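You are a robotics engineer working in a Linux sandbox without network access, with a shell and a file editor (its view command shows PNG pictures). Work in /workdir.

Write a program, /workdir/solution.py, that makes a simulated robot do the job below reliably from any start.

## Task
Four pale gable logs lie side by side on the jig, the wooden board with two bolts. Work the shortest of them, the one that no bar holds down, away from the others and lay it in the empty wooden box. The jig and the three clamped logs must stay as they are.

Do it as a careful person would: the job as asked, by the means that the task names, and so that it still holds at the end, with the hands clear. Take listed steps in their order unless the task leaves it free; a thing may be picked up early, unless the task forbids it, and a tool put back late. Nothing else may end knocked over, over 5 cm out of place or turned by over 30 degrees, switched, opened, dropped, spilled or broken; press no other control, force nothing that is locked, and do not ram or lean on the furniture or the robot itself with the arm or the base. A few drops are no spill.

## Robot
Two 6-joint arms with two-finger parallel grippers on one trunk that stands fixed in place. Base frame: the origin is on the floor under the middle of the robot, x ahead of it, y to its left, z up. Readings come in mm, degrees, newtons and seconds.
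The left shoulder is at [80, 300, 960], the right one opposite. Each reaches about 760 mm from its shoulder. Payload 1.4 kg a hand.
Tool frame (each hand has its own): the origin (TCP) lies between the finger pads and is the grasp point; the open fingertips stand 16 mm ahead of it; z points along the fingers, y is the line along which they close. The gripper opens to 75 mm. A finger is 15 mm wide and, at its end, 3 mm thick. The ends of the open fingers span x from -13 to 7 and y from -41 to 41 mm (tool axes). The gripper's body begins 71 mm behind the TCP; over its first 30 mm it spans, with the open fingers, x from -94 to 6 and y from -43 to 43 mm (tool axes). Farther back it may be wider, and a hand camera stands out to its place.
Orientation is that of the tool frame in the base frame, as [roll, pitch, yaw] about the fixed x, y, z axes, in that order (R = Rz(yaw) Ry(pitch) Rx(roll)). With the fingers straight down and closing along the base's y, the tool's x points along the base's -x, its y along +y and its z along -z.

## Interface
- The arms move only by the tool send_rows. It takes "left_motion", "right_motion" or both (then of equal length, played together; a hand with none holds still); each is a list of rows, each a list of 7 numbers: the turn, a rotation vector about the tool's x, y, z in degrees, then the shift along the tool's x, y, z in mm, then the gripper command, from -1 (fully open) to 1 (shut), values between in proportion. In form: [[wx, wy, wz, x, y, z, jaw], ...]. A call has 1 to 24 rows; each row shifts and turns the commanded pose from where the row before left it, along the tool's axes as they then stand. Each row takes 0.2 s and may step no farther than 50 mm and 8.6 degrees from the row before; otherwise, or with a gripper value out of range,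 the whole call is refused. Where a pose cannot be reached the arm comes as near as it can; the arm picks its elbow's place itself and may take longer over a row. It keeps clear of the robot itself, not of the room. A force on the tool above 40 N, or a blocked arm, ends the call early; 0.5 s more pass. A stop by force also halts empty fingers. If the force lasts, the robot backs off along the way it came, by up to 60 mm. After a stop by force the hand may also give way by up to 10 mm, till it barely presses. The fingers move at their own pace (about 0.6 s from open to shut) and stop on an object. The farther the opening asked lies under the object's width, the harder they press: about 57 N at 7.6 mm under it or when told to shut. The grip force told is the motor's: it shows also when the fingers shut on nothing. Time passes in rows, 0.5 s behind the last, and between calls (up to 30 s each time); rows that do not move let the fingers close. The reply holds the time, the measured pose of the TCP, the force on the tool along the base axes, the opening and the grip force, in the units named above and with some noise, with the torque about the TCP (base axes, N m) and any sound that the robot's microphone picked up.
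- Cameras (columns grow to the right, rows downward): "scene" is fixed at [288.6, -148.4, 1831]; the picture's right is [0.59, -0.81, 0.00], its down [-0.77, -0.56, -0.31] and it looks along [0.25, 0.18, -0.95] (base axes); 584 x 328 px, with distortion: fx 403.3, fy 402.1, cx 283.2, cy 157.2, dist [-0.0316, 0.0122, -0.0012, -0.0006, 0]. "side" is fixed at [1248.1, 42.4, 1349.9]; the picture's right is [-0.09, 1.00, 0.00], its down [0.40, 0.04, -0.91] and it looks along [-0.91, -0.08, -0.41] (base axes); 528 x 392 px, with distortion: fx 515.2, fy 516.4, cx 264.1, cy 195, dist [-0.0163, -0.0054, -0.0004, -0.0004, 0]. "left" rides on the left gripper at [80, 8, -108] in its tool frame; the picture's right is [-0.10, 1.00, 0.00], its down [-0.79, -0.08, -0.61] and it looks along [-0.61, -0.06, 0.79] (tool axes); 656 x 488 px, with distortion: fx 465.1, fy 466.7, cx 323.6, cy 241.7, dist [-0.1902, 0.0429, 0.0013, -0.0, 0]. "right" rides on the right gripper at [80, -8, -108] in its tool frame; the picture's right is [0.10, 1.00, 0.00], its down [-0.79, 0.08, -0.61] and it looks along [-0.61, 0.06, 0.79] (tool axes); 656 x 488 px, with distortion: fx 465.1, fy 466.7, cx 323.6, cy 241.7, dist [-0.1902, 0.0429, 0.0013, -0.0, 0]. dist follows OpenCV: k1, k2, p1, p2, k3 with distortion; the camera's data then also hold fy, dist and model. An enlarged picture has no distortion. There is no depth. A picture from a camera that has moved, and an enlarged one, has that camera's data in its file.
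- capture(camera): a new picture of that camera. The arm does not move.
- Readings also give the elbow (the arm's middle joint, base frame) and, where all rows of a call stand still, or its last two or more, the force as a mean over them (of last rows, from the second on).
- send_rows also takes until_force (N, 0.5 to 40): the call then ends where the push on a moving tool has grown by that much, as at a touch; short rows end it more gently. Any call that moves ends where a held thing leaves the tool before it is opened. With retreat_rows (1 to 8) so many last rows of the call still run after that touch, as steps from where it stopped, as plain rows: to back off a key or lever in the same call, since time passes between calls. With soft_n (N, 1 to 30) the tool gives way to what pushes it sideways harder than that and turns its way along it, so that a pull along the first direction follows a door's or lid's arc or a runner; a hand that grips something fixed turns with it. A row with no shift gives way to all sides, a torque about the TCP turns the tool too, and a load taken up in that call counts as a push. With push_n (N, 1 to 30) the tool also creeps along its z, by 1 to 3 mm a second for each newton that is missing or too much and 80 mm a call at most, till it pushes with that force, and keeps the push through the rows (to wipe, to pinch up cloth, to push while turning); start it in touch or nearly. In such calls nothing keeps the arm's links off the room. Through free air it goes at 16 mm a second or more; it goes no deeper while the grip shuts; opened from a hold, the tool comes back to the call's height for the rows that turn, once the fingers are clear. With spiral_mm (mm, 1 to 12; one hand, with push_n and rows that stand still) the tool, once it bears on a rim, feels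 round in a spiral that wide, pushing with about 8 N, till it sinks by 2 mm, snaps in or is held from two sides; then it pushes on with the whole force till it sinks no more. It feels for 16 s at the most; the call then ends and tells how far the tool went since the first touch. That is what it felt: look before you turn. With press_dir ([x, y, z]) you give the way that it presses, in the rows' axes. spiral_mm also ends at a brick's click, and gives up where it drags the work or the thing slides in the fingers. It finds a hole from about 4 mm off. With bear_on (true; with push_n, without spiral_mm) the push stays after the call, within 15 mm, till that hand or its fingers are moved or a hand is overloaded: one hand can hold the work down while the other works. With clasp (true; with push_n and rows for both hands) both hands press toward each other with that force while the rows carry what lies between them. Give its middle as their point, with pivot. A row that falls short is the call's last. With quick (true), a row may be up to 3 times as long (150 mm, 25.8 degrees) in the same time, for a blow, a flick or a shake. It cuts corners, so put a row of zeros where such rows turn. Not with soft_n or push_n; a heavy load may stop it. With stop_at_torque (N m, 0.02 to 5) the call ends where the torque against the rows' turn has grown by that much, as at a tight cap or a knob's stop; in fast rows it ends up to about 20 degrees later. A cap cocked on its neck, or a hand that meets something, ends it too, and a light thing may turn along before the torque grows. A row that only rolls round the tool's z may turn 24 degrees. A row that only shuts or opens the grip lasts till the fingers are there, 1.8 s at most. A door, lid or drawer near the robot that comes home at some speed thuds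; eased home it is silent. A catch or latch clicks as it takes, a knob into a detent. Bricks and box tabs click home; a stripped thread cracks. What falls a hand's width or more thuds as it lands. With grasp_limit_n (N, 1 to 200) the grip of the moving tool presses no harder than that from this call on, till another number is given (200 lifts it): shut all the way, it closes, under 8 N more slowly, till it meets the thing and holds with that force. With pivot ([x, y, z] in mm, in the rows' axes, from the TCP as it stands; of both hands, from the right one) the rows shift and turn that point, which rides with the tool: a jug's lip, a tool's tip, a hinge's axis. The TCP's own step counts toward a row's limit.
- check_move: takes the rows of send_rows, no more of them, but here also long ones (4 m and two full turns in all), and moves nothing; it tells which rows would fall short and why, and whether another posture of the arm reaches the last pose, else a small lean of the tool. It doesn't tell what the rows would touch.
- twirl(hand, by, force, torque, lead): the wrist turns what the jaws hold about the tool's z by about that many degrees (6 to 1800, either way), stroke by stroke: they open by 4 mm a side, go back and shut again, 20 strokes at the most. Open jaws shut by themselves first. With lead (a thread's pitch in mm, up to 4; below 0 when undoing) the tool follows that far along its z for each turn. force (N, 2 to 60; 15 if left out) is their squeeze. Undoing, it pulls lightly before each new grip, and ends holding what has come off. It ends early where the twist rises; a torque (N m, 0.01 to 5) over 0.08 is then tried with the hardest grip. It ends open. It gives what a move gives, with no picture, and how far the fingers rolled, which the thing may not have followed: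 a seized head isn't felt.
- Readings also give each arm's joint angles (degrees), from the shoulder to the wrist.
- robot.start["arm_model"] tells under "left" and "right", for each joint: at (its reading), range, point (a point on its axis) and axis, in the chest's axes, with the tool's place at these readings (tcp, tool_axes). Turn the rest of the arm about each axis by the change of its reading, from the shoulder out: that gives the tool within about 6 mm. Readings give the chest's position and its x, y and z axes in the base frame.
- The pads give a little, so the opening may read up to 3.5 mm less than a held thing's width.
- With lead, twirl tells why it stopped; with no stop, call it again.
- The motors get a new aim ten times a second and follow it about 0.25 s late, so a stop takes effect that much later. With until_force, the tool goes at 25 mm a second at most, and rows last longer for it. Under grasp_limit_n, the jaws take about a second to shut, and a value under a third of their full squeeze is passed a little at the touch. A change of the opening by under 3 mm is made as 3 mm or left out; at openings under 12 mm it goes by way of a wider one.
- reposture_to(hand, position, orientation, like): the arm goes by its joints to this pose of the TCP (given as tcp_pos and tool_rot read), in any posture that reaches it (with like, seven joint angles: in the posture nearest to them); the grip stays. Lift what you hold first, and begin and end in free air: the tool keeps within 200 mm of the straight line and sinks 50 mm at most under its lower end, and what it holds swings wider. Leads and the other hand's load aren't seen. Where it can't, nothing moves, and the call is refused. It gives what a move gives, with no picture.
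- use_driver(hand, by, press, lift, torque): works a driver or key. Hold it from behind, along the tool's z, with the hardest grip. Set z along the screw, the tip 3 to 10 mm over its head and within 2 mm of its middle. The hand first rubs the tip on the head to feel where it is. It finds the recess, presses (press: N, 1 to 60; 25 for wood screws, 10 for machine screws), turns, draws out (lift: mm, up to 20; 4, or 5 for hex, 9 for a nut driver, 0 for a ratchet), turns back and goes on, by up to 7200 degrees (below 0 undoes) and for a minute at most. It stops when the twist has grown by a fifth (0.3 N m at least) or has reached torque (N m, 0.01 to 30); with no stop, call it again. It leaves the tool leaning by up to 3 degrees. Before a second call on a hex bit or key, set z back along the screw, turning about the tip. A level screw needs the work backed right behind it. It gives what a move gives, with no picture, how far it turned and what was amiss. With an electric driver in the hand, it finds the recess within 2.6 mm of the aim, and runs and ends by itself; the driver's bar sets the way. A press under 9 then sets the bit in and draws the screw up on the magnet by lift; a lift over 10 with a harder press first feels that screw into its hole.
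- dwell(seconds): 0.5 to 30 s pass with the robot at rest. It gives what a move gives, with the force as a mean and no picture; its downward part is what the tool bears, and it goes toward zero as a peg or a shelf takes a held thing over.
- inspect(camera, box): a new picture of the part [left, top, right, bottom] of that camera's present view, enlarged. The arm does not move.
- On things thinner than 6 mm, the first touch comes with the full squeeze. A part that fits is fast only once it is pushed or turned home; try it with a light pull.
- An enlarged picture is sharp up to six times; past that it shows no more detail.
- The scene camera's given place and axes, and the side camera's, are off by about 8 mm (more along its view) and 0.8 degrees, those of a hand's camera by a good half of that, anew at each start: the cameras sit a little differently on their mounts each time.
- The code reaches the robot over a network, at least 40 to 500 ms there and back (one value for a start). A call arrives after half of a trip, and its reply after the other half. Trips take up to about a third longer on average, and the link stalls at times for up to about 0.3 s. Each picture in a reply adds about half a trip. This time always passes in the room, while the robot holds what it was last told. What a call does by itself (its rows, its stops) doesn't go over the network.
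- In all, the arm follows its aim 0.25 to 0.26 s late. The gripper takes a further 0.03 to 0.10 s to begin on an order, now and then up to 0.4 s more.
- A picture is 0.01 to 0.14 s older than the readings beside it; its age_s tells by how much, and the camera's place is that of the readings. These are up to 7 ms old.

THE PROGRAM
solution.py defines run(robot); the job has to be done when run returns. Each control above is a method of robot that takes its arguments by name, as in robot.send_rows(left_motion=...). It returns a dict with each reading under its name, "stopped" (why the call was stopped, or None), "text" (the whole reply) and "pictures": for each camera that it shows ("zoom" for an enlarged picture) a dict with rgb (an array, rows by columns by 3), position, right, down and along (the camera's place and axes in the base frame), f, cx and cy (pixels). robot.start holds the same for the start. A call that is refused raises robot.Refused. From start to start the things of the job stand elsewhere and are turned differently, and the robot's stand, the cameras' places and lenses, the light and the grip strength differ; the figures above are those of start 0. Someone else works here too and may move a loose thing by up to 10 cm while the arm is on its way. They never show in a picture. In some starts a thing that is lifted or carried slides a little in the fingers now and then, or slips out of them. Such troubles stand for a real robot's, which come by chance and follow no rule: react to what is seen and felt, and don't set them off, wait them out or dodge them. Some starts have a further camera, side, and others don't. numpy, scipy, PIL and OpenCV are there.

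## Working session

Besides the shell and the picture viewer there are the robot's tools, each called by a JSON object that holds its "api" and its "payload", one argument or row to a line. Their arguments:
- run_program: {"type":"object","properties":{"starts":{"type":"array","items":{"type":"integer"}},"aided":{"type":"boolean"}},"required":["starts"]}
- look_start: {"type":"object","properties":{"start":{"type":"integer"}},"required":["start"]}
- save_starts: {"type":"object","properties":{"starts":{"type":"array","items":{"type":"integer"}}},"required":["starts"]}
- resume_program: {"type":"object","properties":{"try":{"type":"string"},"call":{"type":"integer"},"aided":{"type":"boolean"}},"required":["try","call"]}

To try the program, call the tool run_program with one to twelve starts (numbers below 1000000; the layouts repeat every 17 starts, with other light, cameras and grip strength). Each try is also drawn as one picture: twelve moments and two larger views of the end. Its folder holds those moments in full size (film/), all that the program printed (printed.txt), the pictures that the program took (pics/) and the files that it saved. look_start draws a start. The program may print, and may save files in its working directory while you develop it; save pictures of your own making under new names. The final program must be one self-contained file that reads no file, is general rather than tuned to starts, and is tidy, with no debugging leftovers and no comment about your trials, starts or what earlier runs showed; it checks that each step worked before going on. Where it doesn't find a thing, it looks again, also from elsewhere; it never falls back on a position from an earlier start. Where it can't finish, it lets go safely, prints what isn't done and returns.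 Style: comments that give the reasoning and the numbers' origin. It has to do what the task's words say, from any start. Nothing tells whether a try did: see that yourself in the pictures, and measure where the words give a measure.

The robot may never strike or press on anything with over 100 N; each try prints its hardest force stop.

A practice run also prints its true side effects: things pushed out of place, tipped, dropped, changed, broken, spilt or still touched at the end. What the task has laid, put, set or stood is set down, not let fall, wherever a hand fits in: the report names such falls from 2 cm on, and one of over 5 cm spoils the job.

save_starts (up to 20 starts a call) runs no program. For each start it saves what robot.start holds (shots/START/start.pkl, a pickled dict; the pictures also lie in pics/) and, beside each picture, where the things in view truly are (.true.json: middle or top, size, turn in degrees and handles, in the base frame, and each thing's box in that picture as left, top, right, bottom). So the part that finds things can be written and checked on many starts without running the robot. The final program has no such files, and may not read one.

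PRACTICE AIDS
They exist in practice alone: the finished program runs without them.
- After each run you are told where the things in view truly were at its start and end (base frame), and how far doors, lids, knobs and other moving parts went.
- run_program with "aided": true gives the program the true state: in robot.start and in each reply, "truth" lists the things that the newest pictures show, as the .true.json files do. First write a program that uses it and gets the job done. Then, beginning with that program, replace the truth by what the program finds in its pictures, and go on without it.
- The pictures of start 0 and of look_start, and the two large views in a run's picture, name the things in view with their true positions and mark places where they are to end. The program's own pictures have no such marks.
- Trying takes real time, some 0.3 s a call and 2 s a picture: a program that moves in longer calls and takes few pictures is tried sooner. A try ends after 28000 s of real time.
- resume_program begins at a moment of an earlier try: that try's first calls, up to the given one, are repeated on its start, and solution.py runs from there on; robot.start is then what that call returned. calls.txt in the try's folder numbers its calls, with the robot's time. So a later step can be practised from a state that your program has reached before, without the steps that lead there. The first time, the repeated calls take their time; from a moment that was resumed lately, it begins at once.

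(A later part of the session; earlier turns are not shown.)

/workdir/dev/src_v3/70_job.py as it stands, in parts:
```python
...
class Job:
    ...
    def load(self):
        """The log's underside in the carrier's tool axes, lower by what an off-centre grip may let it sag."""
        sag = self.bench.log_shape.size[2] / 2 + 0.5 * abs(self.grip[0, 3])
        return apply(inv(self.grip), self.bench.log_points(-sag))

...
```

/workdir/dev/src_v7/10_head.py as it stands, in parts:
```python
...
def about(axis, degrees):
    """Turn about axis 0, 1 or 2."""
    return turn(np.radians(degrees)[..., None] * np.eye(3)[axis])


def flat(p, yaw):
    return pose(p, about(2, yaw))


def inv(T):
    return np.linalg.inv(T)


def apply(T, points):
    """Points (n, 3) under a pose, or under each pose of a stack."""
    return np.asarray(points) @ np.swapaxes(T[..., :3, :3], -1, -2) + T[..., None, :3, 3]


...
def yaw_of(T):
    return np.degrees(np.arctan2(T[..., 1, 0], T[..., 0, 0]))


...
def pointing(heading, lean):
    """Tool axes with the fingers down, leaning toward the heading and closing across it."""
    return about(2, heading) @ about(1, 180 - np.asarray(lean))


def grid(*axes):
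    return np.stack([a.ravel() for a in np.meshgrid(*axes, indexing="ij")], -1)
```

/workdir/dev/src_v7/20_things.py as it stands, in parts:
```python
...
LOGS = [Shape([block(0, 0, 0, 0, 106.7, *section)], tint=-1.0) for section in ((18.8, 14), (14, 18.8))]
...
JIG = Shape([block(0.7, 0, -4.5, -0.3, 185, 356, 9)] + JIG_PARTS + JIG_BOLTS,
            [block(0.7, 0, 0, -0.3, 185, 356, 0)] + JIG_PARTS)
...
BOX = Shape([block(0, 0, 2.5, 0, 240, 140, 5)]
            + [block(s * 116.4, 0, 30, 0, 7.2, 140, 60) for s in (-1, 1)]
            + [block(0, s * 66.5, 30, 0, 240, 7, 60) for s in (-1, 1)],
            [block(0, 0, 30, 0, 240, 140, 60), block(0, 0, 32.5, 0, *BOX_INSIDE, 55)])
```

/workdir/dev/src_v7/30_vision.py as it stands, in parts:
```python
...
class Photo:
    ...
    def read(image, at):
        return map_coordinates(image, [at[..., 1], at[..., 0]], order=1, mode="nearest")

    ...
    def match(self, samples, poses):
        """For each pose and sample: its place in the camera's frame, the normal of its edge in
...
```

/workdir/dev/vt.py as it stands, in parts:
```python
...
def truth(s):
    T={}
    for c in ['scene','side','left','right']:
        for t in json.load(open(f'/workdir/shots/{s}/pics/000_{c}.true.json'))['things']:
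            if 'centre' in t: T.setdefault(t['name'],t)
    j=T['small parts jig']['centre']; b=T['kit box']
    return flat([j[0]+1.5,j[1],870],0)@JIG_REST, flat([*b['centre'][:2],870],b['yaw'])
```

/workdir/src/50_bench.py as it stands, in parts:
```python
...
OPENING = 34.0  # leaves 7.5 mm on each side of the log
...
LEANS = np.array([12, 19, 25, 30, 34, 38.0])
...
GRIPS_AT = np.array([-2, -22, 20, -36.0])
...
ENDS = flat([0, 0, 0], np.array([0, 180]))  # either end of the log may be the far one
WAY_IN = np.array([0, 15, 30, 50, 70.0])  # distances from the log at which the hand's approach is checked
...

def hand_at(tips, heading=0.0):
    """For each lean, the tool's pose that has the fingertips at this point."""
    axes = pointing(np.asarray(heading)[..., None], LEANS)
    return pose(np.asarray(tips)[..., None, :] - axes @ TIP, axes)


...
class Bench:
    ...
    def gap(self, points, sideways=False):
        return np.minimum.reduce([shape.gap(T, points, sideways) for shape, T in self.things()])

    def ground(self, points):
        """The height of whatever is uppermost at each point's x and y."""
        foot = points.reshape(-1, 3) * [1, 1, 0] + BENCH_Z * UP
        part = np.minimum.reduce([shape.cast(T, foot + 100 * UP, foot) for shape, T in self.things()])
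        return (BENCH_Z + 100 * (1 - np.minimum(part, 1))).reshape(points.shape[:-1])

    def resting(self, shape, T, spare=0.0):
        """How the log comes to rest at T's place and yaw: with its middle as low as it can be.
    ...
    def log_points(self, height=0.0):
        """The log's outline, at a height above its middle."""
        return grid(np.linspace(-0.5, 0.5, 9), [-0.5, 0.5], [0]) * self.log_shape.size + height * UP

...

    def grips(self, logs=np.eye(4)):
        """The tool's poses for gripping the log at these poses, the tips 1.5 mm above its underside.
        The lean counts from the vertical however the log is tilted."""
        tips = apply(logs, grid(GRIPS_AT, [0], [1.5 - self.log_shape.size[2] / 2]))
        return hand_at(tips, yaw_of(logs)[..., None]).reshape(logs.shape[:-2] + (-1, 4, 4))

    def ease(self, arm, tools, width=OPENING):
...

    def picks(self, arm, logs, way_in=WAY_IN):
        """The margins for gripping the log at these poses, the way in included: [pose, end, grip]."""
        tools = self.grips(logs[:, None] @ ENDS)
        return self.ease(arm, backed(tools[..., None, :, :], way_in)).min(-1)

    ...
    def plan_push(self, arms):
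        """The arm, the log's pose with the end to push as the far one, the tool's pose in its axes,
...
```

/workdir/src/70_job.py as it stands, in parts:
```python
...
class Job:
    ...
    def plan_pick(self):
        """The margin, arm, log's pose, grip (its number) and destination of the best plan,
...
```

View /workdir/dev/m.png

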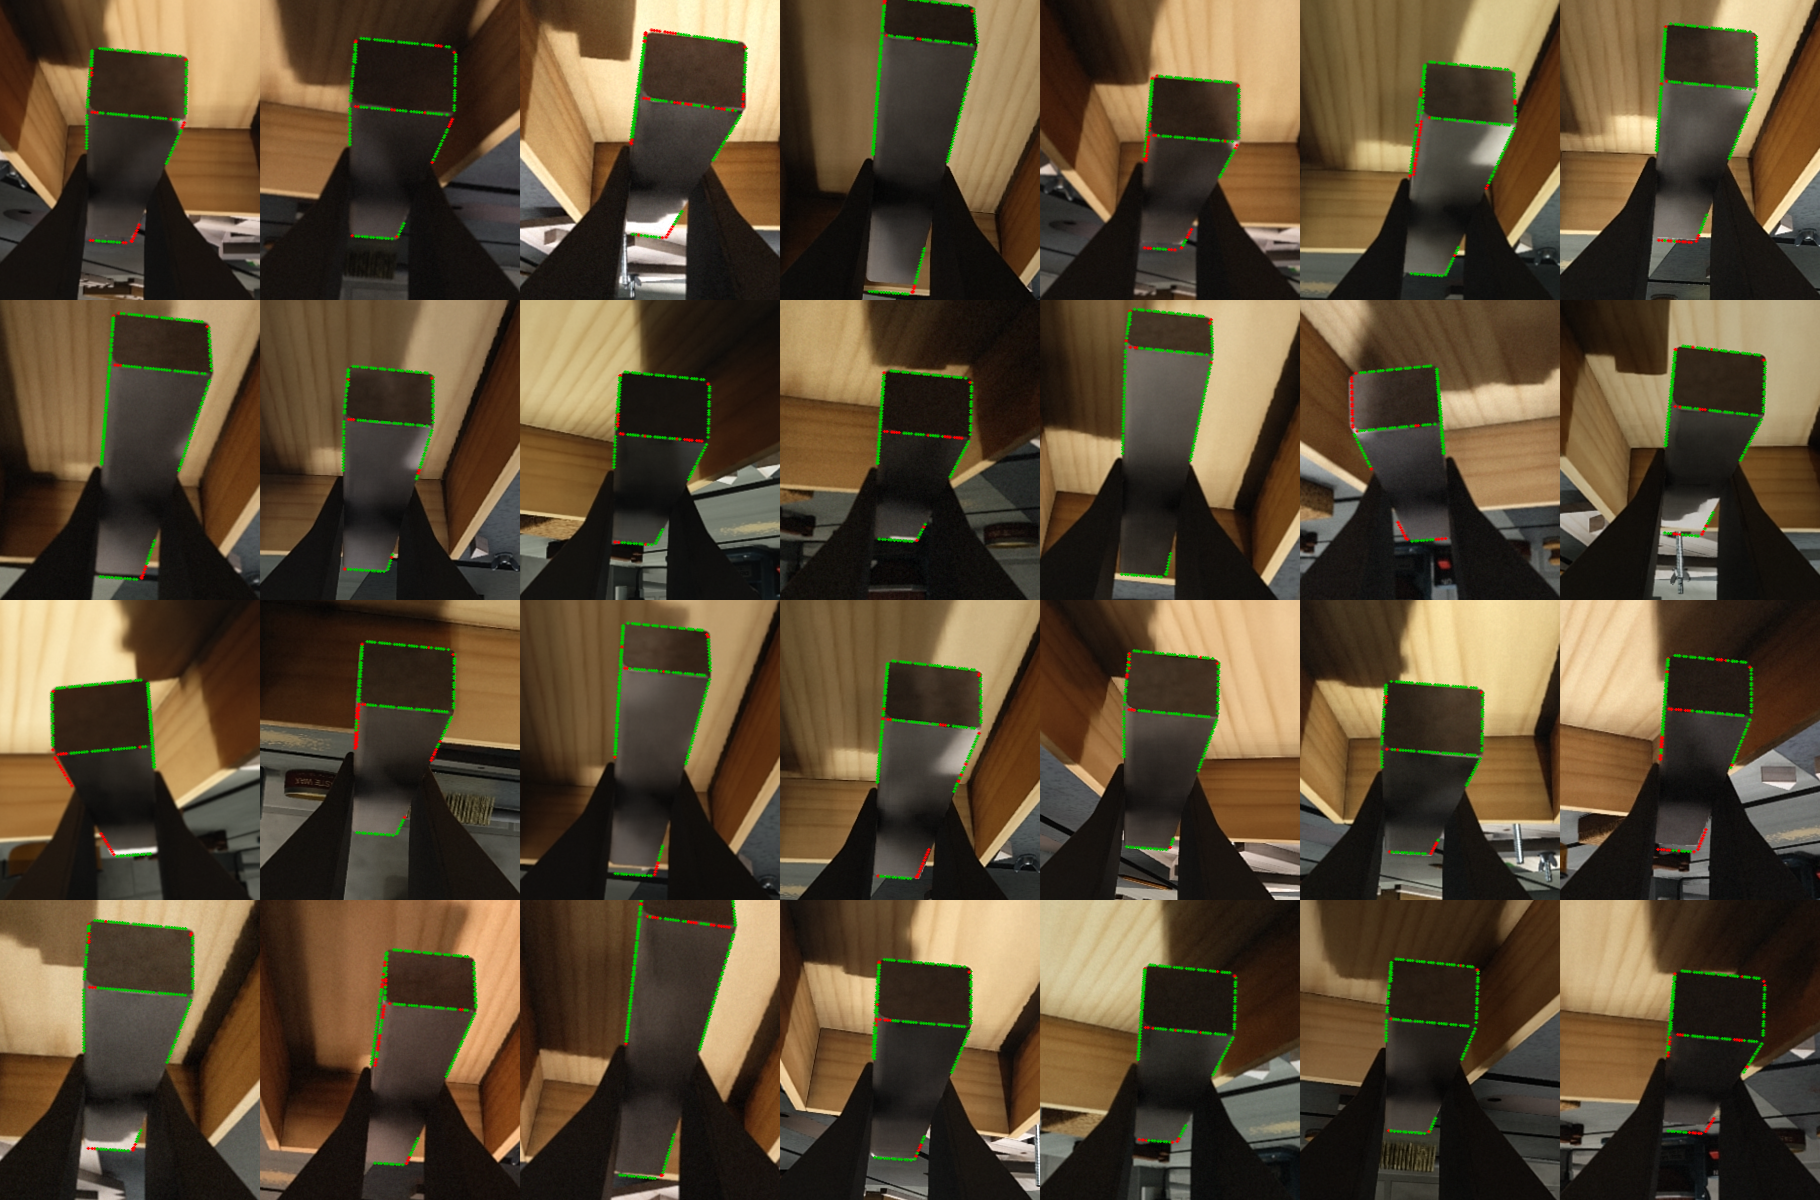

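```bash
cd /workdir; python - <<'EOF'
import glob,re,os
num=lambda s:[float(x) for x in re.findall(r'-?\d+\.?\d*',s)]
for d in sorted(glob.glob('runs/0[234]*_start*')):
    if not os.path.exists(d+'/log.txt'): continue
    mode=None;prev=None;touched=False;tb=None
    for l in open(d+'/log.txt'):
        if re.match(r'[a-z_]+ t=',l):
            mode=l.split()[0]
            if mode in('deliver','set_down'): touched=True
        if 'open_to 0' in l and mode=='pick': touched=True
        if l.startswith('PUSH'): pushed=True
        if l.startswith('TRUE') and 'gable' in l:
            v=num(l.split('log')[1])
            if prev and mode=='pick' and abs(v[0]-prev[0])+abs(v[1]-prev[1])>10 and not touched: print(d[5:],prev[:4],'->',v[:4],'d',v[0]-prev[0],v[1]-prev[1],v[3]-prev[3],'box',tb)
            prev=v
        elif l.startswith('TRUE'): tb=num(l.split('box')[1])[:4]
        if l.startswith('SURVEY'): touched=False; fr=l.split('front')[1]
EOF
grep -h SURVEY runs/042_start3004/log.txt | cut -c1-300; grep -h -E "^PLAN|^TRUE" runs/042_start3004/log.txt; cat dev/pushes.py | head -30
```

```text
020_start30 [532.0, -29.0, 914.0, -73.0] -> [522.0, -4.0, 913.0, -74.0] d -10.0 25.0 -1.0 box [543.0, -112.0, 900.0, 107.0]
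021_start30 [547.0, -84.0, 882.0, -53.0] -> [545.0, -95.0, 882.0, -54.0] d -2.0 -11.0 -1.0 box [546.0, -120.0, 900.0, 106.0]
021_start30 [545.0, -95.0, 882.0, -54.0] -> [538.0, -145.0, 882.0, -58.0] d -7.0 -50.0 -4.0 box [546.0, -120.0, 900.0, 106.0]
027_start20 [498.0, -38.0, 877.0, 0.0] -> [587.0, -39.0, 877.0, 0.0] d 89.0 -1.0 0.0 box [563.0, -208.0, 900.0, -120.0]
027_start35 [494.0, 47.0, 877.0, 12.0] -> [543.0, 72.0, 877.0, 12.0] d 49.0 25.0 0.0 box [501.0, -151.0, 900.0, 84.0]
027_start37 [486.0, -52.0, 877.0, 12.0] -> [540.0, -30.0, 877.0, 12.0] d 54.0 22.0 0.0 box [563.0, -208.0, 900.0, -120.0]
027_start57 [544.0, -34.0, 877.0, -12.0] -> [579.0, -100.0, 877.0, -12.0] d 35.0 -66.0 0.0 box [580.0, -299.0, 900.0, -170.0]
027_start6 [534.0, -61.0, 877.0, -12.0] -> [540.0, -146.0, 877.0, -18.0] d 6.0 -85.0 -6.0 box [580.0, -299.0, 900.0, -170.0]
028_start39 [476.0, 125.0, 877.0, 59.0] -> [470.0, 165.0, 877.0, 59.0] d -6.0 40.0 0.0 box [552.0, -136.0, 900.0, -66.0]
028_start46 [494.0, 22.0, 877.0, -12.0] -> [576.0, 6.0, 877.0, -12.0] d 82.0 -16.0 0.0 box [547.0, -150.0, 900.0, -92.0]
029_start53 [477.0, -138.0, 877.0, -34.0] -> [563.0, -143.0, 877.0, -34.0] d 86.0 -5.0 0.0 box [567.0, -278.0, 900.0, 10.0]
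029_start58 [525.0, 67.0, 877.0, 11.0] -> [621.0, 68.0, 877.0, 11.0] d 96.0 1.0 0.0 box [628.0, -59.0, 900.0, -1.0]
033_start2010 [536.0, 14.0, 877.0, 13.0] -> [571.0, 66.0, 877.0, 13.0] d 35.0 52.0 0.0 box [614.0, -109.0, 900.0, -125.0]
038_start133 [541.0, -11.0, 877.0, 12.0] -> [597.0, -6.0, 877.0, 12.0] d 56.0 5.0 0.0 box [675.0, -161.0, 900.0, 98.0]
038_start146 [537.0, 25.0, 877.0, -1.0] -> [566.0, 29.0, 877.0, -1.0] d 29.0 4.0 0.0 box [641.0, -127.0, 900.0, 77.0]
039_start152 [475.0, 136.0, 877.0, 72.0] -> [468.0, 38.0, 877.0, 72.0] d -7.0 -98.0 0.0 box [541.0, -108.0, 900.0, -119.0]
040_start163 [521.0, 38.0, 877.0, -97.0] -> [547.0, 85.0, 877.0, -97.0] d 26.0 47.0 0.0 box [641.0, -127.0, 900.0, 77.0]
042_start3004 [504.0, 11.0, 877.0, 0.0] -> [572.0, 22.0, 877.0, 0.0] d 68.0 11.0 0.0 box [547.0, -150.0, 900.0, -92.0]
SURVEY jig [621.8 239.7 886.4] [ 0.  -4.5  0.5] box [ 553.2 -141.1  870. ] [ 0.   0.  88.5] log [539.7 179.8 887. ] [ -4.5   2.5 121. ] in jig [-82.4 -59.2   7.1] [ -0.6   0.2 120.5] front [438.4 139.7 870. ] [ 0.   0.  -0.3]
SURVEY jig [621.5 239.7 886.4] [ 0.  -4.5  0.5] box [ 553.2 -141.1  870. ] [ 0.   0.  88.5] log [486.6 228.6 877. ] [  0.    0.  130.3] in jig [-135.3  -10.1    1.2] [  3.5  -2.9 129.7] front [438.4 139.7 870. ] [ 0.   0.  -0.3]
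SURVEY jig [621.4 239.7 886.4] [ 0.  -4.5  0.5] box [ 553.2 -141.1  870. ] [ 0.   0.  88.5] log [509.3  20.4 877. ] [0.  0.  0.8] in jig [-114.3 -218.4   -0.4] [0.  4.5 0.3] front [438.4 139.7 870. ] [ 0.   0.  -0.3]
SURVEY jig [621.4 239.7 886.4] [ 0.  -4.5  0.5] box [ 553.2 -141.1  870. ] [ 0.   0.  88.5] log [577.9  31.8 877. ] [   0.     0.  -179.6] in jig [ -45.8 -207.6   -5.8] [  0.   -4.5 179.9] front [438.4 139.7 870. ] [ 0.   0.  -0.3]
SURVEY jig [621.4 239.7 886.4] [ 0.  -4.5  0.5] box [ 553.2 -141.   870. ] [ 0.   0.  88.5] log [ 561.4 -165.4  882. ] [ 0.   0.  78.6] in jig [ -63.4 -404.6    0.6] [ 4.4  0.9 78.2] front [438.4 139.7 870. ] [ 0.   0.  -0.3]
TRUE t=None shortest gable log [536.0, 171.0, 887.0] -60.0 5 [877.0, 897.0]
TRUE t=None kit box [547.0, -150.0, 900.0] -92.0 0 [870.0, 930.0]
PLAN None
TRUE t=None shortest gable log [483.0, 220.0, 877.0] -50.0 0 [870.0, 884.0]
PLAN (13.6, 'left', -50, -2, 38, '[504.  24. 877.] [0. 0. 0.]')
TRUE t=None shortest gable log [508.0, 24.0, 913.0] -1.0 5 [903.0, 924.0]
TRUE t=None shortest gable log [504.0, 11.0, 877.0] 0.0 0 [870.0, 884.0]
PLAN (18.1, 'right', 1, -2, 38, '[ 561.6 -165.3  882. ] [ 0.   0.  78.5]')
TRUE t=None shortest gable log [572.0, 22.0, 877.0] 0.0 0 [870.0, 884.0]
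PLAN (7.9, 'right', 0, -2, 38, '[ 561.6 -165.3  882. ] [ 0.   0.  78.5]')
TRUE t=None shortest gable log [557.0, -179.0, 954.0] 78.0 1 [946.0, 963.0]
TRUE t=None shortest gable log [555.0, -175.0, 923.0] 79.0 0 [915.0, 931.0]
TRUE t=None shortest gable log [555.0, -175.0, 882.0] 78.0 0 [875.0, 889.0]
import sys,glob,re,numpy as np
np.set_printoptions(precision=1,suppress=True,linewidth=200)
def nums(s): return np.array([float(x) for x in re.findall(r'-?\d+\.?\d*(?:e-?\d+)?',s)])
al=np.array([-.5,.866]); la=np.array([.866,.5])
for d in sorted(sum([glob.glob('/workdir/runs/'+a+'*') for a in sys.argv[1:]],[])):
    t=open(d+'/log.txt').read()
    a=t.index('\nPUSH'); b=t.index('\nclear_hands',a); seg=t[a:b].split('\n')
    errs=[nums(re.search(r'err (\[.*?\])',l)[1]) for l in seg if 'move to' in l]
    se=[nums(re.search(r'error (\[.*?\])',l)[1]) for l in seg if 'sight' in l]
    tr=[nums(l.split('log')[1]) for l in t[:t.index('\nSURVEY',b)].split('\n') if l.startswith('TRUE') and 'gable' in l]
    mv=tr[-1][:2]-tr[0][:2]
    print(d.split('/')[-1],'start lat %.1f z %.1f | end lat %.1f z %.1f | err first-last lat %.1f z %.1f | log along %.0f lat %.0f yaw %.0f tilt %.0f'%(errs[-3][:2]@la,errs[-3][2],errs[-2][:2]@la,errs[-2][2],(se[0]-se[-1])[:2]@la,(se[0]-se[-1])[2],mv@al,mv@la,tr[-1][3],tr[-1][4]))
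```

```bash
cd /workdir; python - <<'EOF'
p='src/50_bench.py'; s=open(p).read()
def rep(old,new):
    global s
    assert old in s, old
    s=s.replace(old,new)
rep('''def hand_at(tips, heading=0.0):
    """For each lean, the tool's pose that has the fingertips at this point."""
    axes = pointing(np.asarray(heading)[..., None], LEANS)
''','''def hand_at(tips, heading=0.0, roll=0.0):
    """For each lean, the tool's pose that has the fingertips at this point."""
    axes = about(2, np.asarray(heading)[..., None]) @ about(0, roll) @ pointing(0, LEANS)
''')
rep('''    def grips(self, logs=np.eye(4)):
        """The tool's poses for gripping the log at these poses, the tips 1.5 mm above its underside.
        The lean counts from the vertical however the log is tilted."""
        tips = apply(logs, grid(GRIPS_AT, [0], [1.5 - self.log_shape.size[2] / 2]))
        return hand_at(tips, yaw_of(logs)[..., None]).reshape(logs.shape[:-2] + (-1, 4, 4))
''','''    def grips(self, logs=np.eye(4), roll=0.0):
        """The tool's poses for gripping the log at these poses, the lower tip 1.5 mm above its
        underside. The lean counts from the vertical however the log is tilted."""
        height = 1.5 - self.log_shape.size[2] / 2 + OPENING / 2 * abs(np.sin(np.radians(roll)))
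        tips = apply(logs, grid(GRIPS_AT, [0], [height]))
        return hand_at(tips, yaw_of(logs)[..., None], roll).reshape(logs.shape[:-2] + (-1, 4, 4))
''')
rep('''    def picks(self, arm, logs, way_in=WAY_IN):
''','''    def picks(self, arm, logs, way_in=WAY_IN, roll=0.0):
''')
rep('''self.grips(logs[:, None] @ ENDS)
''','''self.grips(logs[:, None] @ ENDS, roll)
''')
open(p,'w').write(s)
EOF
cat > dev/t48.py <<'EOF'
import os; os.environ['OMP_NUM_THREADS']='1'; os.environ['OPENBLAS_NUM_THREADS']='1'
exec(open('/workdir/dev/vt.py').read())
from multiprocessing import Pool
def setup(s):
    d=pickle.load(open(f'/workdir/shots/{s}/start.pkl','rb'))
    class R: start=d
    job=Job(R); b=job.bench; b.jig,b.box=truth(s); b.overview=job.eyes.fixed['scene']
    b.front=flat([b.jig[0,3]-184,0,870],0)
    return job,b
def cases(s,n):
    job,b=setup(s); g=np.random.default_rng(s)
    b.log=b.resting(LOGS[0],b.jig@flat([-135,-10,0],-51))
    plan=job.plan_pick(); spots=[b.log]+([plan[4]]*3 if BOX.gap(b.box,plan[4][None,:3,3])[0]>12 else [])
    out=[]
    for _ in range(3000):
        T=spots[g.integers(len(spots))]; a=g.uniform(0,2*np.pi)
        T=flat([*(T[:2,3]+g.uniform(30,100)*np.array([np.cos(a),np.sin(a)])),877],yaw_of(T))
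        pts=apply(T,b.log_points())
        if b.ground(pts).max()<871 and b.gap(pts).min()>8 and apply(inv(b.front),pts)[:,0].min()>-15: out.append(T)
        if len(out)==n: break
    return job,b,out
def one(s):
    job,b,logs=cases(s,40); rows=[]
    for T in logs:
        b.log=T
        m=[max(b.picks(a,T[None],roll=r)[0].max() for a in job.arms for r in rs) for rs in ((0,),(15,-15),(22,-22))]
        try: push=b.plan_push(job.arms)[3]
        except Setback: push=0
        pts=apply(T,b.log_points())
        rows.append([s,*T[:2,3],yaw_of(T),BOX.gap(b.box,pts).min(),JIG.gap(b.jig,pts).min(),*m,push])
    return rows
if __name__=='__main__':
    with Pool(2) as p: R=np.array(sum(p.map(one,range(17)),[]))
    np.save('/workdir/dev/cover.npy',R)
    print(len(R),'straight',(R[:,6]>3).mean(),'or push',((R[:,6]>3)|(R[:,9]>0)).mean(),'roll15',(R[:,6:8].max(1)>3).mean(),'roll22',(R[:,6:9].max(1)>3).mean())
    for t in (3,0,-3,-6): print(t,(R[:,6:8].max(1)>t).mean(),((R[:,6:8].max(1)>t)|(R[:,9]>0)).mean())
    print(R[R[:,6:8].max(1)<3])
EOF
time python dev/t48.py
```

```text
680 straight 0.9147058823529411 or push 0.925 roll15 0.9794117647058823 roll22 0.9911764705882353
3 0.9794117647058823 0.9808823529411764
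0 0.9911764705882353 0.9926470588235294
-3 0.9985294117647059 0.9985294117647059
-6 1.0 1.0
[[   0.   626.5   33.     0.    33.1    9.6   -4.3   -0.5   -1.1    0. ]
 [   0.   622.6   32.3    0.    32.6   10.3   -3.1    1.    -0.8    0. ]
 [   0.   619.9   31.3    0.    32.1   11.3   -0.8    1.3   -0.2    0. ]
 [   0.   634.8   31.1    0.    32.2   11.5   -1.    -0.8   -2.1    0. ]
 [   5.   574.9   32.7    0.    21.9    9.9   -2.1   -0.3   -1.5    0. ]
 [   7.   574.1   34.1    0.    11.8   58.7   -4.6    2.1    7.3    0. ]
 [   7.   602.7   30.4    0.     8.6   61.5   -8.3   -4.2    0.4    0. ]
 [   7.   635.9   32.8    0.    11.6   58.5   -5.1    0.1    5.4    0. ]
 [   9.   528.7 -137.7  -12.     8.1  127.3   -6.5    0.9    4.     0. ]
 [  15.   592.7  -74.1    0.    10.    66.8   -4.3    1.1    6.7    0. ]
 [  15.   629.7  -76.9    0.    10.5   68.2   -4.7   -1.3    3.8    0. ]
 [  15.   556.8  -74.6    0.     8.7   67.6   -6.8   -0.3    4.6   25. ]
 [  15.   589.6  -73.5    0.    10.3   66.3   -4.3    1.6    7.5    0. ]
 [  15.   576.9  -73.     0.    10.2   65.8   -4.3    2.3    8.7    0. ]]
real	1m52.363s
user	3m25.281s
sys	0m5.896s
```

```bash
cd /workdir && ls && ls src dev && wc -l src/*.py && cat dev/build.sh && md5sum solution.py dev/solution_v7.py
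```

```text
dev
pics
runs
shots
solution.py
src
start0
dev:
base.py
build.sh
cand.pkl
cases.pkl
cover.npy
errs.py
exp1.py
exp2.py
exp3.py
exp4.py
exp5.py
exp6.py
exp7.py
exp8.py
exp9.py
held.pkl
held2.pkl
kin.py
m.png
m1.png
m2.png
mkheld.py
mkset.py
mont.py
mount.pkl
patch.py
pushes.py
solution_clean_24of24.py
solution_v1.py
solution_v7.py
src_v2
src_v3
src_v4
src_v5
src_v6
src_v7
sum.py
t1.py
t10.py
t11.py
t12.py
t13.py
t2.py
t20.py
t21.py
t22.py
t3.py
t30.py
t31.py
t32.py
t33.py
t34.py
t35.py
t36.py
t37.py
t38.py
t39.py
t4.py
t40.py
t41.py
t42.py
t43.py
t44.py
t45.py
t46.py
t47.py
t48.py
t5.py
t6.py
t7.py
t8.py
t9.py
vt.py

src:
10_head.py
20_things.py
30_vision.py
35_hand.py
40_arm.py
50_bench.py
60_eyes.py
70_job.py
   90 src/10_head.py
  110 src/20_things.py
  233 src/30_vision.py
   51 src/35_hand.py
  169 src/40_arm.py
  185 src/50_bench.py
  216 src/60_eyes.py
  252 src/70_job.py
 1306 total
#!/bin/bash
cd /workdir; cat src/[0-9]*.py > solution.py
[ "$1" = dev ] && cat dev/patch.py >> solution.py
python -c "import ast;ast.parse(open('solution.py').read())" && wc -l solution.py
3517dfaf0434b84653d0f1fda7846672  solution.py
3517dfaf0434b84653d0f1fda7846672  dev/solution_v7.py
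```

```bash
cd /workdir && cat src/50_bench.py
```

```text
# --------------------------------------------------------------------------- planning
# Choices are rated by their margins. A margin of 10 is about what the hand may be off after a
# close look; 20 is ample.
HOPELESS = -10.0  # with less, the hand would strike something or fall short whichever way it is off
OPENING = 34.0  # leaves 7.5 mm on each side of the log
# The wrist can't point straight down this far out, so the hand leans along the log. Beyond
# 38 degrees its camera would come too near the bench.
LEANS = np.array([12, 19, 25, 30, 34, 38.0])
# The log weighs some 15 g, so it can be held off its middle where there is no other room. But it
# swings if it slips from such a grip, toward the bench's edge if held by its near end. So these
# grips (mm from the middle) must gain that much margin.
GRIPS_AT = np.array([-2, -22, 20, -36.0])
GRIP_COSTS = np.repeat([0, 9, 5, 15], len(LEANS))
ENDS = flat([0, 0, 0], np.array([0, 180]))  # either end of the log may be the far one
WAY_IN = np.array([0, 15, 30, 50, 70.0])  # distances from the log at which the hand's approach is checked
# The first stroke brings the log's near end 40 mm past its neighbour's, which juts out by 35.
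# The shorter ones serve where there is less room.
STROKES = (85.0, 50.0, 25.0)


def soft_min(*margins):
    """The least of the margins, smoothed so that widening any tight one pays."""
    return -4 * np.log(sum(np.exp(-np.clip(m, -60, 36) / 4) for m in margins))


def hand_at(tips, heading=0.0, roll=0.0):
    """For each lean, the tool's pose that has the fingertips at this point."""
    axes = about(2, np.asarray(heading)[..., None]) @ about(0, roll) @ pointing(0, LEANS)
    return pose(np.asarray(tips)[..., None, :] - axes @ TIP, axes)


def backed(T, mm):
    """The tool drawn back along its fingers; what they aim at stays in the camera's view."""
    return T @ pose(np.multiply.outer(mm, -UP))


def level_poses(xs, ys, yaws, z=0.0):
    x, y, yaw = grid(xs, ys, yaws).T
    return flat(np.c_[x, y, np.full(len(x), z)], yaw)


def ring(radius):
    return radius * about(2, np.arange(0, 360, 30))[:, :, 0]


class Bench:
    """Where the things stand, and what room that leaves for the hands."""

    def __init__(self):
        self.jig = self.box = self.log = None
        self.log_shape = LOGS[0]
        self.front = None  # a pose on the bench's front edge, with x running onto the bench
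        self.overview = None

    def things(self, but=None):
        return [(shape, T) for shape, T in ((JIG, self.jig), (BOX, self.box)) if T is not None and shape is not but]

    def gap(self, points, sideways=False):
        return np.minimum.reduce([shape.gap(T, points, sideways) for shape, T in self.things()])

    def ground(self, points):
        """The height of whatever is uppermost at each point's x and y."""
        foot = points.reshape(-1, 3) * [1, 1, 0] + BENCH_Z * UP
        part = np.minimum.reduce([shape.cast(T, foot + 100 * UP, foot) for shape, T in self.things()])
        return (BENCH_Z + 100 * (1 - np.minimum(part, 1))).reshape(points.shape[:-1])

    def resting(self, shape, T, spare=0.0):
        """How the log comes to rest at T's place and yaw: with its middle as low as it can be.
        Each end counts as longer by the spare mm."""
        length, width, height = shape.size
        level = flat(T[:3, 3] * [1, 1, 0], yaw_of(T))
        under = grid(np.arange(-60, 60.1, 1.5), [-0.3 * width, 0.3 * width], [0])
        pitch, roll = np.radians(grid(np.arange(-50, 50.1, 0.5), np.arange(-9, 9.1, 1.5))).T[..., None]
        beneath = np.abs(under[:, 0] - height / 2 * np.sin(pitch)) < length / 2 * np.cos(pitch) - 1 + spare
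        rise = under[:, 0] * np.tan(pitch) + under[:, 1] * np.tan(roll) - height / 2 / np.cos(pitch)
        middles = np.where(beneath, self.ground(apply(level, under)) - rise, 0).max(1)
        best = np.argmin(middles + 0.5 * (np.abs(pitch) + np.abs(roll))[:, 0])
        return level @ pose(middles[best] * UP, turn([0, -pitch[best, 0], 0]) @ turn([roll[best, 0], 0, 0]))

    def ways_to_rest(self, shape, T):
        """The log may rest on an edge by a mere corner, which is finer than T is known. So where
        an end is within 7 mm of an edge, there is more than one way."""
        ways = [self.resting(shape, T, spare) for spare in (0, 7, -7)]
        return [way for i, way in enumerate(ways) if all(distance(way, other) > 2 for other in ways[:i])]

    def log_points(self, height=0.0):
        """The log's outline, at a height above its middle."""
        return grid(np.linspace(-0.5, 0.5, 9), [-0.5, 0.5], [0]) * self.log_shape.size + height * UP

    def log_gap(self, logs):
        return self.gap(apply(logs, self.log_points()), sideways=True).min(-1)

    def front_margin(self, logs):
        """The log lies safely with its middle 20 mm in from the edge, even if one end juts out a little."""
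        inward = apply(inv(self.front) @ logs, self.log_points())[..., 0]
        return np.minimum(inward.mean(-1) - 20, inward.min(-1) + 25)

    def log_in_box(self):
        local = apply(inv(self.box) @ self.log, self.log_points())
        return (np.abs(local[:, :2]) < BOX_INSIDE / 2 + 3).all() and local[:, 2].max() < 30

    def things_near(self, log):
        """The things with their distances from the log at this pose, nearest first."""
        points = apply(log, self.log_points())
        return sorted(((shape.gap(T, points).min(), shape, T) for shape, T in self.things()), key=lambda t: t[0])

    def grips(self, logs=np.eye(4), roll=0.0):
        """The tool's poses for gripping the log at these poses, the lower tip 1.5 mm above its
        underside. The lean counts from the vertical however the log is tilted."""
        height = 1.5 - self.log_shape.size[2] / 2 + OPENING / 2 * abs(np.sin(np.radians(roll)))
        tips = apply(logs, grid(GRIPS_AT, [0], [height]))
        return hand_at(tips, yaw_of(logs)[..., None], roll).reshape(logs.shape[:-2] + (-1, 4, 4))

    def ease(self, arm, tools, width=OPENING):
        """The margin that the hand has at each pose: to the things, the bench and the end of its reach."""
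        margins = 26 - 2.5 * arm.strain(tools.reshape(-1, 4, 4)).reshape(tools.shape[:-2])
        near = margins > -5
        tips = self.gap(apply(tools[near], fingertips(width)), sideways=True).min(-1)
        points = apply(tools[near], hand_points(width))
        # A turn of the hand that the camera misses counts for more the farther out a point is.
        doubts = 0.45 + np.linalg.norm(hand_points(width), axis=1) / 250
        rest = (np.minimum(self.gap(points), points[..., 2] - BENCH_Z) / doubts).min(-1)
        margins[near] = soft_min(margins[near], 2.2 * tips, rest)
        return margins

    def places_in_box(self):
        z = 5 + self.log_shape.size[2] / 2
        logs = self.box @ level_poses(np.arange(-84, 85, 12), np.arange(-36, 37, 9), np.arange(0, 360, 10), z)
        logs = logs[(np.abs(apply(inv(self.box) @ logs, self.log_points())[..., :2]) < BOX_INSIDE / 2 - 4).all((1, 2))]
        return logs, self.log_gap(logs)

    def places_on_bench(self):
        """Places where one hand could leave the log for the other: midway between the shoulders,
        clear of the things and the front edge, and where the overview shows bare bench."""
        z = BENCH_Z + self.log_shape.size[2] / 2
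        logs = level_poses(np.arange(420, 660, 12), np.arange(-200, 201, 16), np.arange(-96, 97, 12), z)
        points = apply(logs, self.log_points())
        margin = np.minimum(self.log_gap(logs), self.front_margin(logs))
        free = (margin > 4) & (self.ground(points).max(-1) < BENCH_Z + 1)
        looks = self.overview.tone(points[free], BOX.tint)
        # Wood lying there differs from the bench by 1 or more on this scale, shadows by a third.
        return logs[free], np.minimum(margin[free], 45 * (1.2 - np.ptp(looks, axis=-1)))

    def options(self, arm, grips, places):
        """The margin of laying the log at each place (rows) from each grip (columns)."""
        logs, margins = places
        return soft_min(self.ease(arm, logs[:, None] @ grips), margins[:, None])

    def picks(self, arm, logs, way_in=WAY_IN, roll=0.0):
        """The margins for gripping the log at these poses, the way in included: [pose, end, grip]."""
        tools = self.grips(logs[:, None] @ ENDS, roll)
        return self.ease(arm, backed(tools[..., None, :, :], way_in)).min(-1)

    def destinations(self, arm, other, grips, detour):
        """For each grip, the best place to lay the log, and its rating: in the box, or on the
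        bench if the other arm, taking over from there, does better by more than the detour costs."""
        in_box, on_bench = self.places_in_box(), self.places_on_bench()
        logs, rating = in_box[0], self.options(arm, grips, in_box)
        if rating.max() < 14 and len(on_bench[0]):
            onward = soft_min(self.picks(other, on_bench[0], WAY_IN[:1]),
                              self.options(other, self.grips(), in_box).max(0))
            laying = self.options(arm, grips, on_bench)
            relay = np.minimum(laying, (onward - GRIP_COSTS).max((1, 2))[:, None])
            relay += 0.1 * laying.clip(0, 20) - 2  # among equals, the easiest
            logs, rating = np.concatenate([logs, on_bench[0]]), np.concatenate([rating, relay - detour])
        return logs[rating.argmax(0)], rating.max(0)

    def plan_push(self, arms):
        """The arm, the log's pose with the end to push as the far one, the tool's pose in its axes,
        and the stroke. The shut fingertips start behind that end, 3.5 mm above what the log lies on.
        Leaning over the log, the fingers meet it 7 mm before their tips would; 7 more keep them clear."""
        length, _, height = self.log_shape.size
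        starts = hand_at([length / 2 + 14, 0, 3.5 - height / 2])
        for stroke in STROKES if abs(self.log[2, 0]) < 0.25 else ():  # a leaning log can't be drawn along
            ways = (self.log @ ENDS)[:, None] @ pose(np.outer(np.linspace(0, stroke, 9), [-1, 0, 0]))
            ahead = self.gap(apply(ways, [[-length / 2, 0, height / 2 - 4]]), sideways=True).min((1, 2))
            room = np.minimum(3 * ahead, self.front_margin(ways[:, -1]) - 15)  # it may veer toward the edge
            tools = np.concatenate([ways[:, :, None] @ starts, ways[:, :1, None] @ backed(starts, WAY_IN[:, None])], 1)
            margins = np.array([soft_min(self.ease(arm, tools, 0).min(1), room[:, None]) for arm in arms])
            if margins.max() > 0:
                arm, end, lean = np.unravel_index(margins.argmax(), margins.shape)
                return arms[arm], ways[end, 0], starts[lean], stroke
        raise Setback("no hand can get at the log")
```

```bash
cd /workdir && cat src/70_job.py
```

```text
# --------------------------------------------------------------------------- the job
class Job:
    def __init__(self, robot):
        self.arms = [Arm(robot, "left"), Arm(robot, "right")]
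        self.bench = Bench()
        self.eyes = Eyes(robot, self.arms, self.bench)
        self.carrier = None  # the arm that has gripped the log
        self.grip = None     # its tool's pose in the axes of the log, once that lies flat
        self.load = None     # the log's underside in its tool's axes
        self.origin = None   # its tool's pose just above where it took the log
        self.place = None    # where the log is to be laid
        self.detour = 3.0    # the margin that handing the log on must gain
        self.laid = False    # whether the log was last let go on purpose, lying down

    def other(self, arm):
        return self.arms[arm is self.arms[0]]

    def holding(self):
        """Whether the log is still between the fingers; they read up to 3.5 mm less than its width."""
        return self.carrier is not None and 9 < self.carrier.width < 23

    def rise(self, arm, mm):
        arm.move(shifted(arm.tool, mm * UP), step=8)

    def clear_hands(self):
        """Takes the empty hands out of the fixed cameras' way, and opens them."""
        self.carrier = None
        for arm in self.arms:
            if distance(arm.tool, PARKS[arm.side]) > 30:
                if arm.tool[2, 3] < BENCH_Z + 40:
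                    self.rise(arm, 40)
                travel(self.bench, arm, PARKS[arm.side])
            if arm.width < FULL_OPENING - 3:
                arm.open_to(FULL_OPENING)
            if arm.true_mount is None:
                arm.calibrate()

    def sight(self, arm, photo, things, spread, least=0.35):
        """Corrects where the hand is by things in its picture, if so many of their edges fit.
        The spread is how far the hand may be off, in degrees and mm. Returns the share, or 0."""
        others = [thing for thing in self.bench.things() if all(thing[0] is not shape for shape, _ in things)]
        T = things[0][1]
        seen, share = fit(photo, Group(things, T), T, [(arm.tool[:3, 3], *spread)], others)
        if share < least:
            return 0.0
        correction = T @ inv(seen)
        arm.tool, photo.camera = correction @ arm.tool, correction @ photo.camera
        return share

    def take_bearings(self, arm, photo, log, spread):
        """Sights the jig and the box, and returns the log's distance from the nearer one in view.
        A corner of one thing alone leaves the distance in doubt, so both are fitted together.
        False fits reach 0.3, or 0.4 in a wide search. True ones mostly pass 0.5, but fall to 0.38
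        in deep shadow; so a weak fit counts only if a wide search finds no good one."""
        in_view = [(gap, (shape, T), len(photo.samples(shape, T, self.bench.things(but=shape))[0]))
                   for gap, shape, T in self.bench.things_near(log)]
        in_view = [seen for seen in in_view if seen[2] > 40]
        if sum(count for _, _, count in in_view) < 120:
            return np.inf
        for doubted, least in ((spread, 0.45), ((4, 18), 0.5), (spread, 0.32)):
            if self.sight(arm, photo, [thing for _, thing, _ in in_view], doubted, least):
                return in_view[0][0]
        raise Setback("the jig or the box is not where it was seen")

    def sight_log(self, arm, spread):
        """Takes a picture and corrects by it where the hand is, and where the log."""
        bench, photo = self.bench, arm.photo()
        gap = self.take_bearings(arm, photo, bench.log, spread)
        if gap < np.inf and len(photo.samples(bench.log_shape, bench.log, bench.things())[0]) < 30:
            return  # a wall of the box hides the log from here
        if gap < 40:  # a thing that near places the hand well, so what is left is the log's error
            # Either end may lie on an edge that it seemed to miss, or the other way round.
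            ends = [(end, [2, 2, 0], 0) for end in apply(bench.log, grid([-50, 50], [0], [0]))]
            seen, share = fit(photo, bench.log_shape, bench.log,
                              [(bench.log[:3, 3], [0.5, 0.5, 1.5], [2.5, 2.5, 0.7]), *ends], bench.things(), 3000)
            bench.log = seen if share > 0.35 else bench.log
        else:  # a far one tells the hand's axes well, but not its place
            share = self.sight(arm, photo, [(bench.log_shape, bench.log)], (0.7, 7) if gap < np.inf else spread)
        if share < 0.35:
            raise Setback("the log is not where it was seen")

    def approach(self, arm, aim):
        """Brings the hand to a pose given in the log's axes. The readings are off by some degrees
        and millimetres that change with the posture, so it looks three times on the way in;
        this also tells if someone has moved the log. Returns the error found at the first look.
        At the last, the tips are still 11 mm above the log, more than the joints' slack."""
        bench, errors = self.bench, []
        travel(bench, arm, backed(bench.log @ aim, 90))
        for back, spread in ((90, (3, 13)), (52, (1.5, 5)), (28, (1, 3))):
            arm.settle(backed(bench.log @ aim, back), 2 + back / 10, 3 + back / 10)
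            self.sight_log(arm, spread)
            errors.append(arm.error)
        arm.settle(backed(bench.log @ aim, 26), 3, 6)
        arm.move(backed(bench.log @ aim, 6), step=5)
        if arm.settle(bench.log @ aim, 3, 2.5, step=4)[2] > 7:
            raise Setback("the fingers did not get down to the log")
        return errors[0]

    def push(self):
        """Draws the log out of the row along its length, with the shut fingertips hooked behind
        its far end. That takes no friction, and too little force to shift the jig. As it
        passes the board's slanting edge, the log veers away from its neighbours."""
        bench = self.bench
        arm, bench.log, start, stroke = bench.plan_push(self.arms)
        arm.open_to(0)
        arm.error = self.approach(arm, start)  # the stroke ends in about the posture of the first look
        way = -bench.log[:3, 0]
        arm.move(shifted(bench.log @ start, stroke * way), step=4)
        self.eyes.expected = shifted(bench.log, 0.7 * stroke * way)
        self.rise(arm, 35)

    def plan_pick(self):
        """The margin, arm, log's pose, grip (its number) and destination of the best plan,
        or None if the fingers have no room."""
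        bench, best, plan = self.bench, -np.inf, None
        for arm in self.arms:
            picks = bench.picks(arm, bench.log[None])[0]
            if picks.max() > 3:
                places, ratings = bench.destinations(arm, self.other(arm), bench.grips(), self.detour)
                margins = soft_min(picks, ratings)
                merits = np.where(picks > 3, margins - GRIP_COSTS, -np.inf)
                end, i = np.unravel_index(merits.argmax(), merits.shape)
                if merits.max() > best:
                    best, plan = merits.max(), (margins[end, i], arm, bench.log @ ENDS[end], i, places[i])
        return plan

    def pick(self, arm, log, number, place):
        bench = self.bench
        bench.log, aim = log, inv(log) @ bench.grips(log)[number]
        arm.open_to(OPENING)
        self.approach(arm, aim)
        self.carrier, self.grip, self.place, self.laid = arm, bench.grips()[number], place, False
        # If it swings in an off-centre grip, its end hangs lower by about as much as it is off.
        sag = abs(GRIPS_AT[number // len(LEANS)])
        self.load = apply(inv(aim), bench.log_points(-bench.log_shape.size[2] / 2 - sag))
        self.origin = shifted(arm.tool, 30 * UP)
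        arm.open_to(0)
        if not self.holding():
            raise Setback("the fingers missed the log")
        self.eyes.tried.clear()
        arm.move(self.origin, step=8)

    def plan_anew(self):
        """Backs off with the log, looks where the box is now, and chooses a place for this grip."""
        arm = self.carrier
        self.rise(arm, 20)
        travel(self.bench, arm, self.origin, self.load)
        self.eyes.find_box()
        places, ratings = self.bench.destinations(arm, self.other(arm), self.grip[None], self.detour)
        if ratings[0] < HOPELESS:
            raise Setback("no hand can bring the log to the box")
        self.place = places[0]

    def deliver(self):
        """Carries the log to its place, looks again from above it, and sets it down."""
        bench, arm = self.bench, self.carrier
        place, self.place = self.place, None  # if this fails, the place is chosen anew
        into_box = BOX.gap(bench.box, place[None, :3, 3])[0] < 12
        looks = ((76, (3, 12)), (40, (1.5, 4))) if into_box else ((38, (2, 8)),)
        self.eyes.expected = place
        travel(bench, arm, shifted(place @ self.grip, looks[0][0] * UP), self.load)
        for height, spread in looks:
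            arm.settle(shifted(place @ self.grip, height * UP), 4, 4 + height / 15, step=7)
            if not self.holding():
                raise Setback("the log slipped out of the fingers")
            photo = arm.photo()
            if not into_box:
                self.take_bearings(arm, photo, place, spread)
            elif not self.box_is_there(arm, photo, spread):
                raise Setback("the box is not where it was seen")
            arm.settle(shifted(place @ self.grip, height * UP), 4, 4 + height / 15, step=7)
        self.set_down(place @ self.grip)
        self.detour += 0 if into_box else 2  # so that the hands don't pass it to and fro

    def box_is_there(self, arm, photo, spread):
        """Sights the box. Moved along a wall, it would still fit fairly well at its old place,
        so this also makes sure that it fits no better within 10 cm of it."""
        box, others = self.bench.box, self.bench.things(but=BOX)
        share = self.sight(arm, photo, [(BOX, box)], spread)
        seen, better = fit(photo, BOX, box, [(arm.tool[:3, 3], *spread), (box[:3, 3], [0, 0, 8], [45, 45, 0])], others)
        return share > 0 and (better < share + 0.05 or distance(seen, box) < 15)

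    def set_down(self, target):
        """Lowers the log at 15 mm a second until something bears it, and only then lets go. The
        arm is soft (about 6 mm a newton), so it shows the touch by staying above its aim.
        A grip of 5 N carries the log easily, yet lets it turn flat if it touches with one end."""
        arm = self.carrier
        arm.open_to(0, force=5)
        for depth in (9, 18, 27):
            arm.move(shifted(target, -depth * UP), step=3)
            if arm.tool[2, 3] > target[2, 3] - depth + 5:
                break
        if arm.tool[2, 3] > target[2, 3] + 18:
            arm.open_to(0)
            raise Setback("something is in the way of the log")
        self.carrier, self.laid = None, True
        arm.open_to(OPENING)
        self.rise(arm, 40)

    def step(self):
        """Does what is due as things stand; true once the log is seen in the box with the hands away."""
        if self.holding():
            if self.place is None:
                self.plan_anew()
            self.deliver()
            return False
        self.clear_hands()
        clearly = self.eyes.survey()
        in_box = self.bench.log_in_box()
        if in_box and self.laid:
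            return True
        plan = self.plan_pick()
        fell_in = in_box and clearly and self.grip is not None
        if fell_in and (plan is None or plan[0] < 5):  # taking it up again would risk more
            return True
        if plan is None:
            self.push()
        elif plan[0] > HOPELESS:
            self.pick(*plan[1:])
        else:
            raise Setback("no hand can bring the log to the box")
        return False

    def give_up(self):
        """Lays a log that is still held back where it was taken from, and clears the hands."""
        if self.holding():
            self.rise(self.carrier, 20)
            travel(self.bench, self.carrier, self.origin, self.load)
            self.set_down(shifted(self.origin, -30 * UP))
        self.clear_hands()


def run(robot):
    """Six steps do the job when nothing goes wrong; the rest is for setbacks."""
    job, setbacks = Job(robot), []
    for _ in range(24):
        try:
            if job.step():
                print("The shortest log lies in the box.")
                return
        except (Setback, robot.Refused) as setback:
            print("Setback:", setback)
            setbacks.append(str(setback))
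            if setbacks.count(setbacks[-1]) > 4:
                break
    for _ in range(3):
        try:
            job.give_up()
            break
        except (Setback, robot.Refused) as setback:
            print("Setback:", setback)
    print("Not done: the shortest log was not seen lying in the box.")
```

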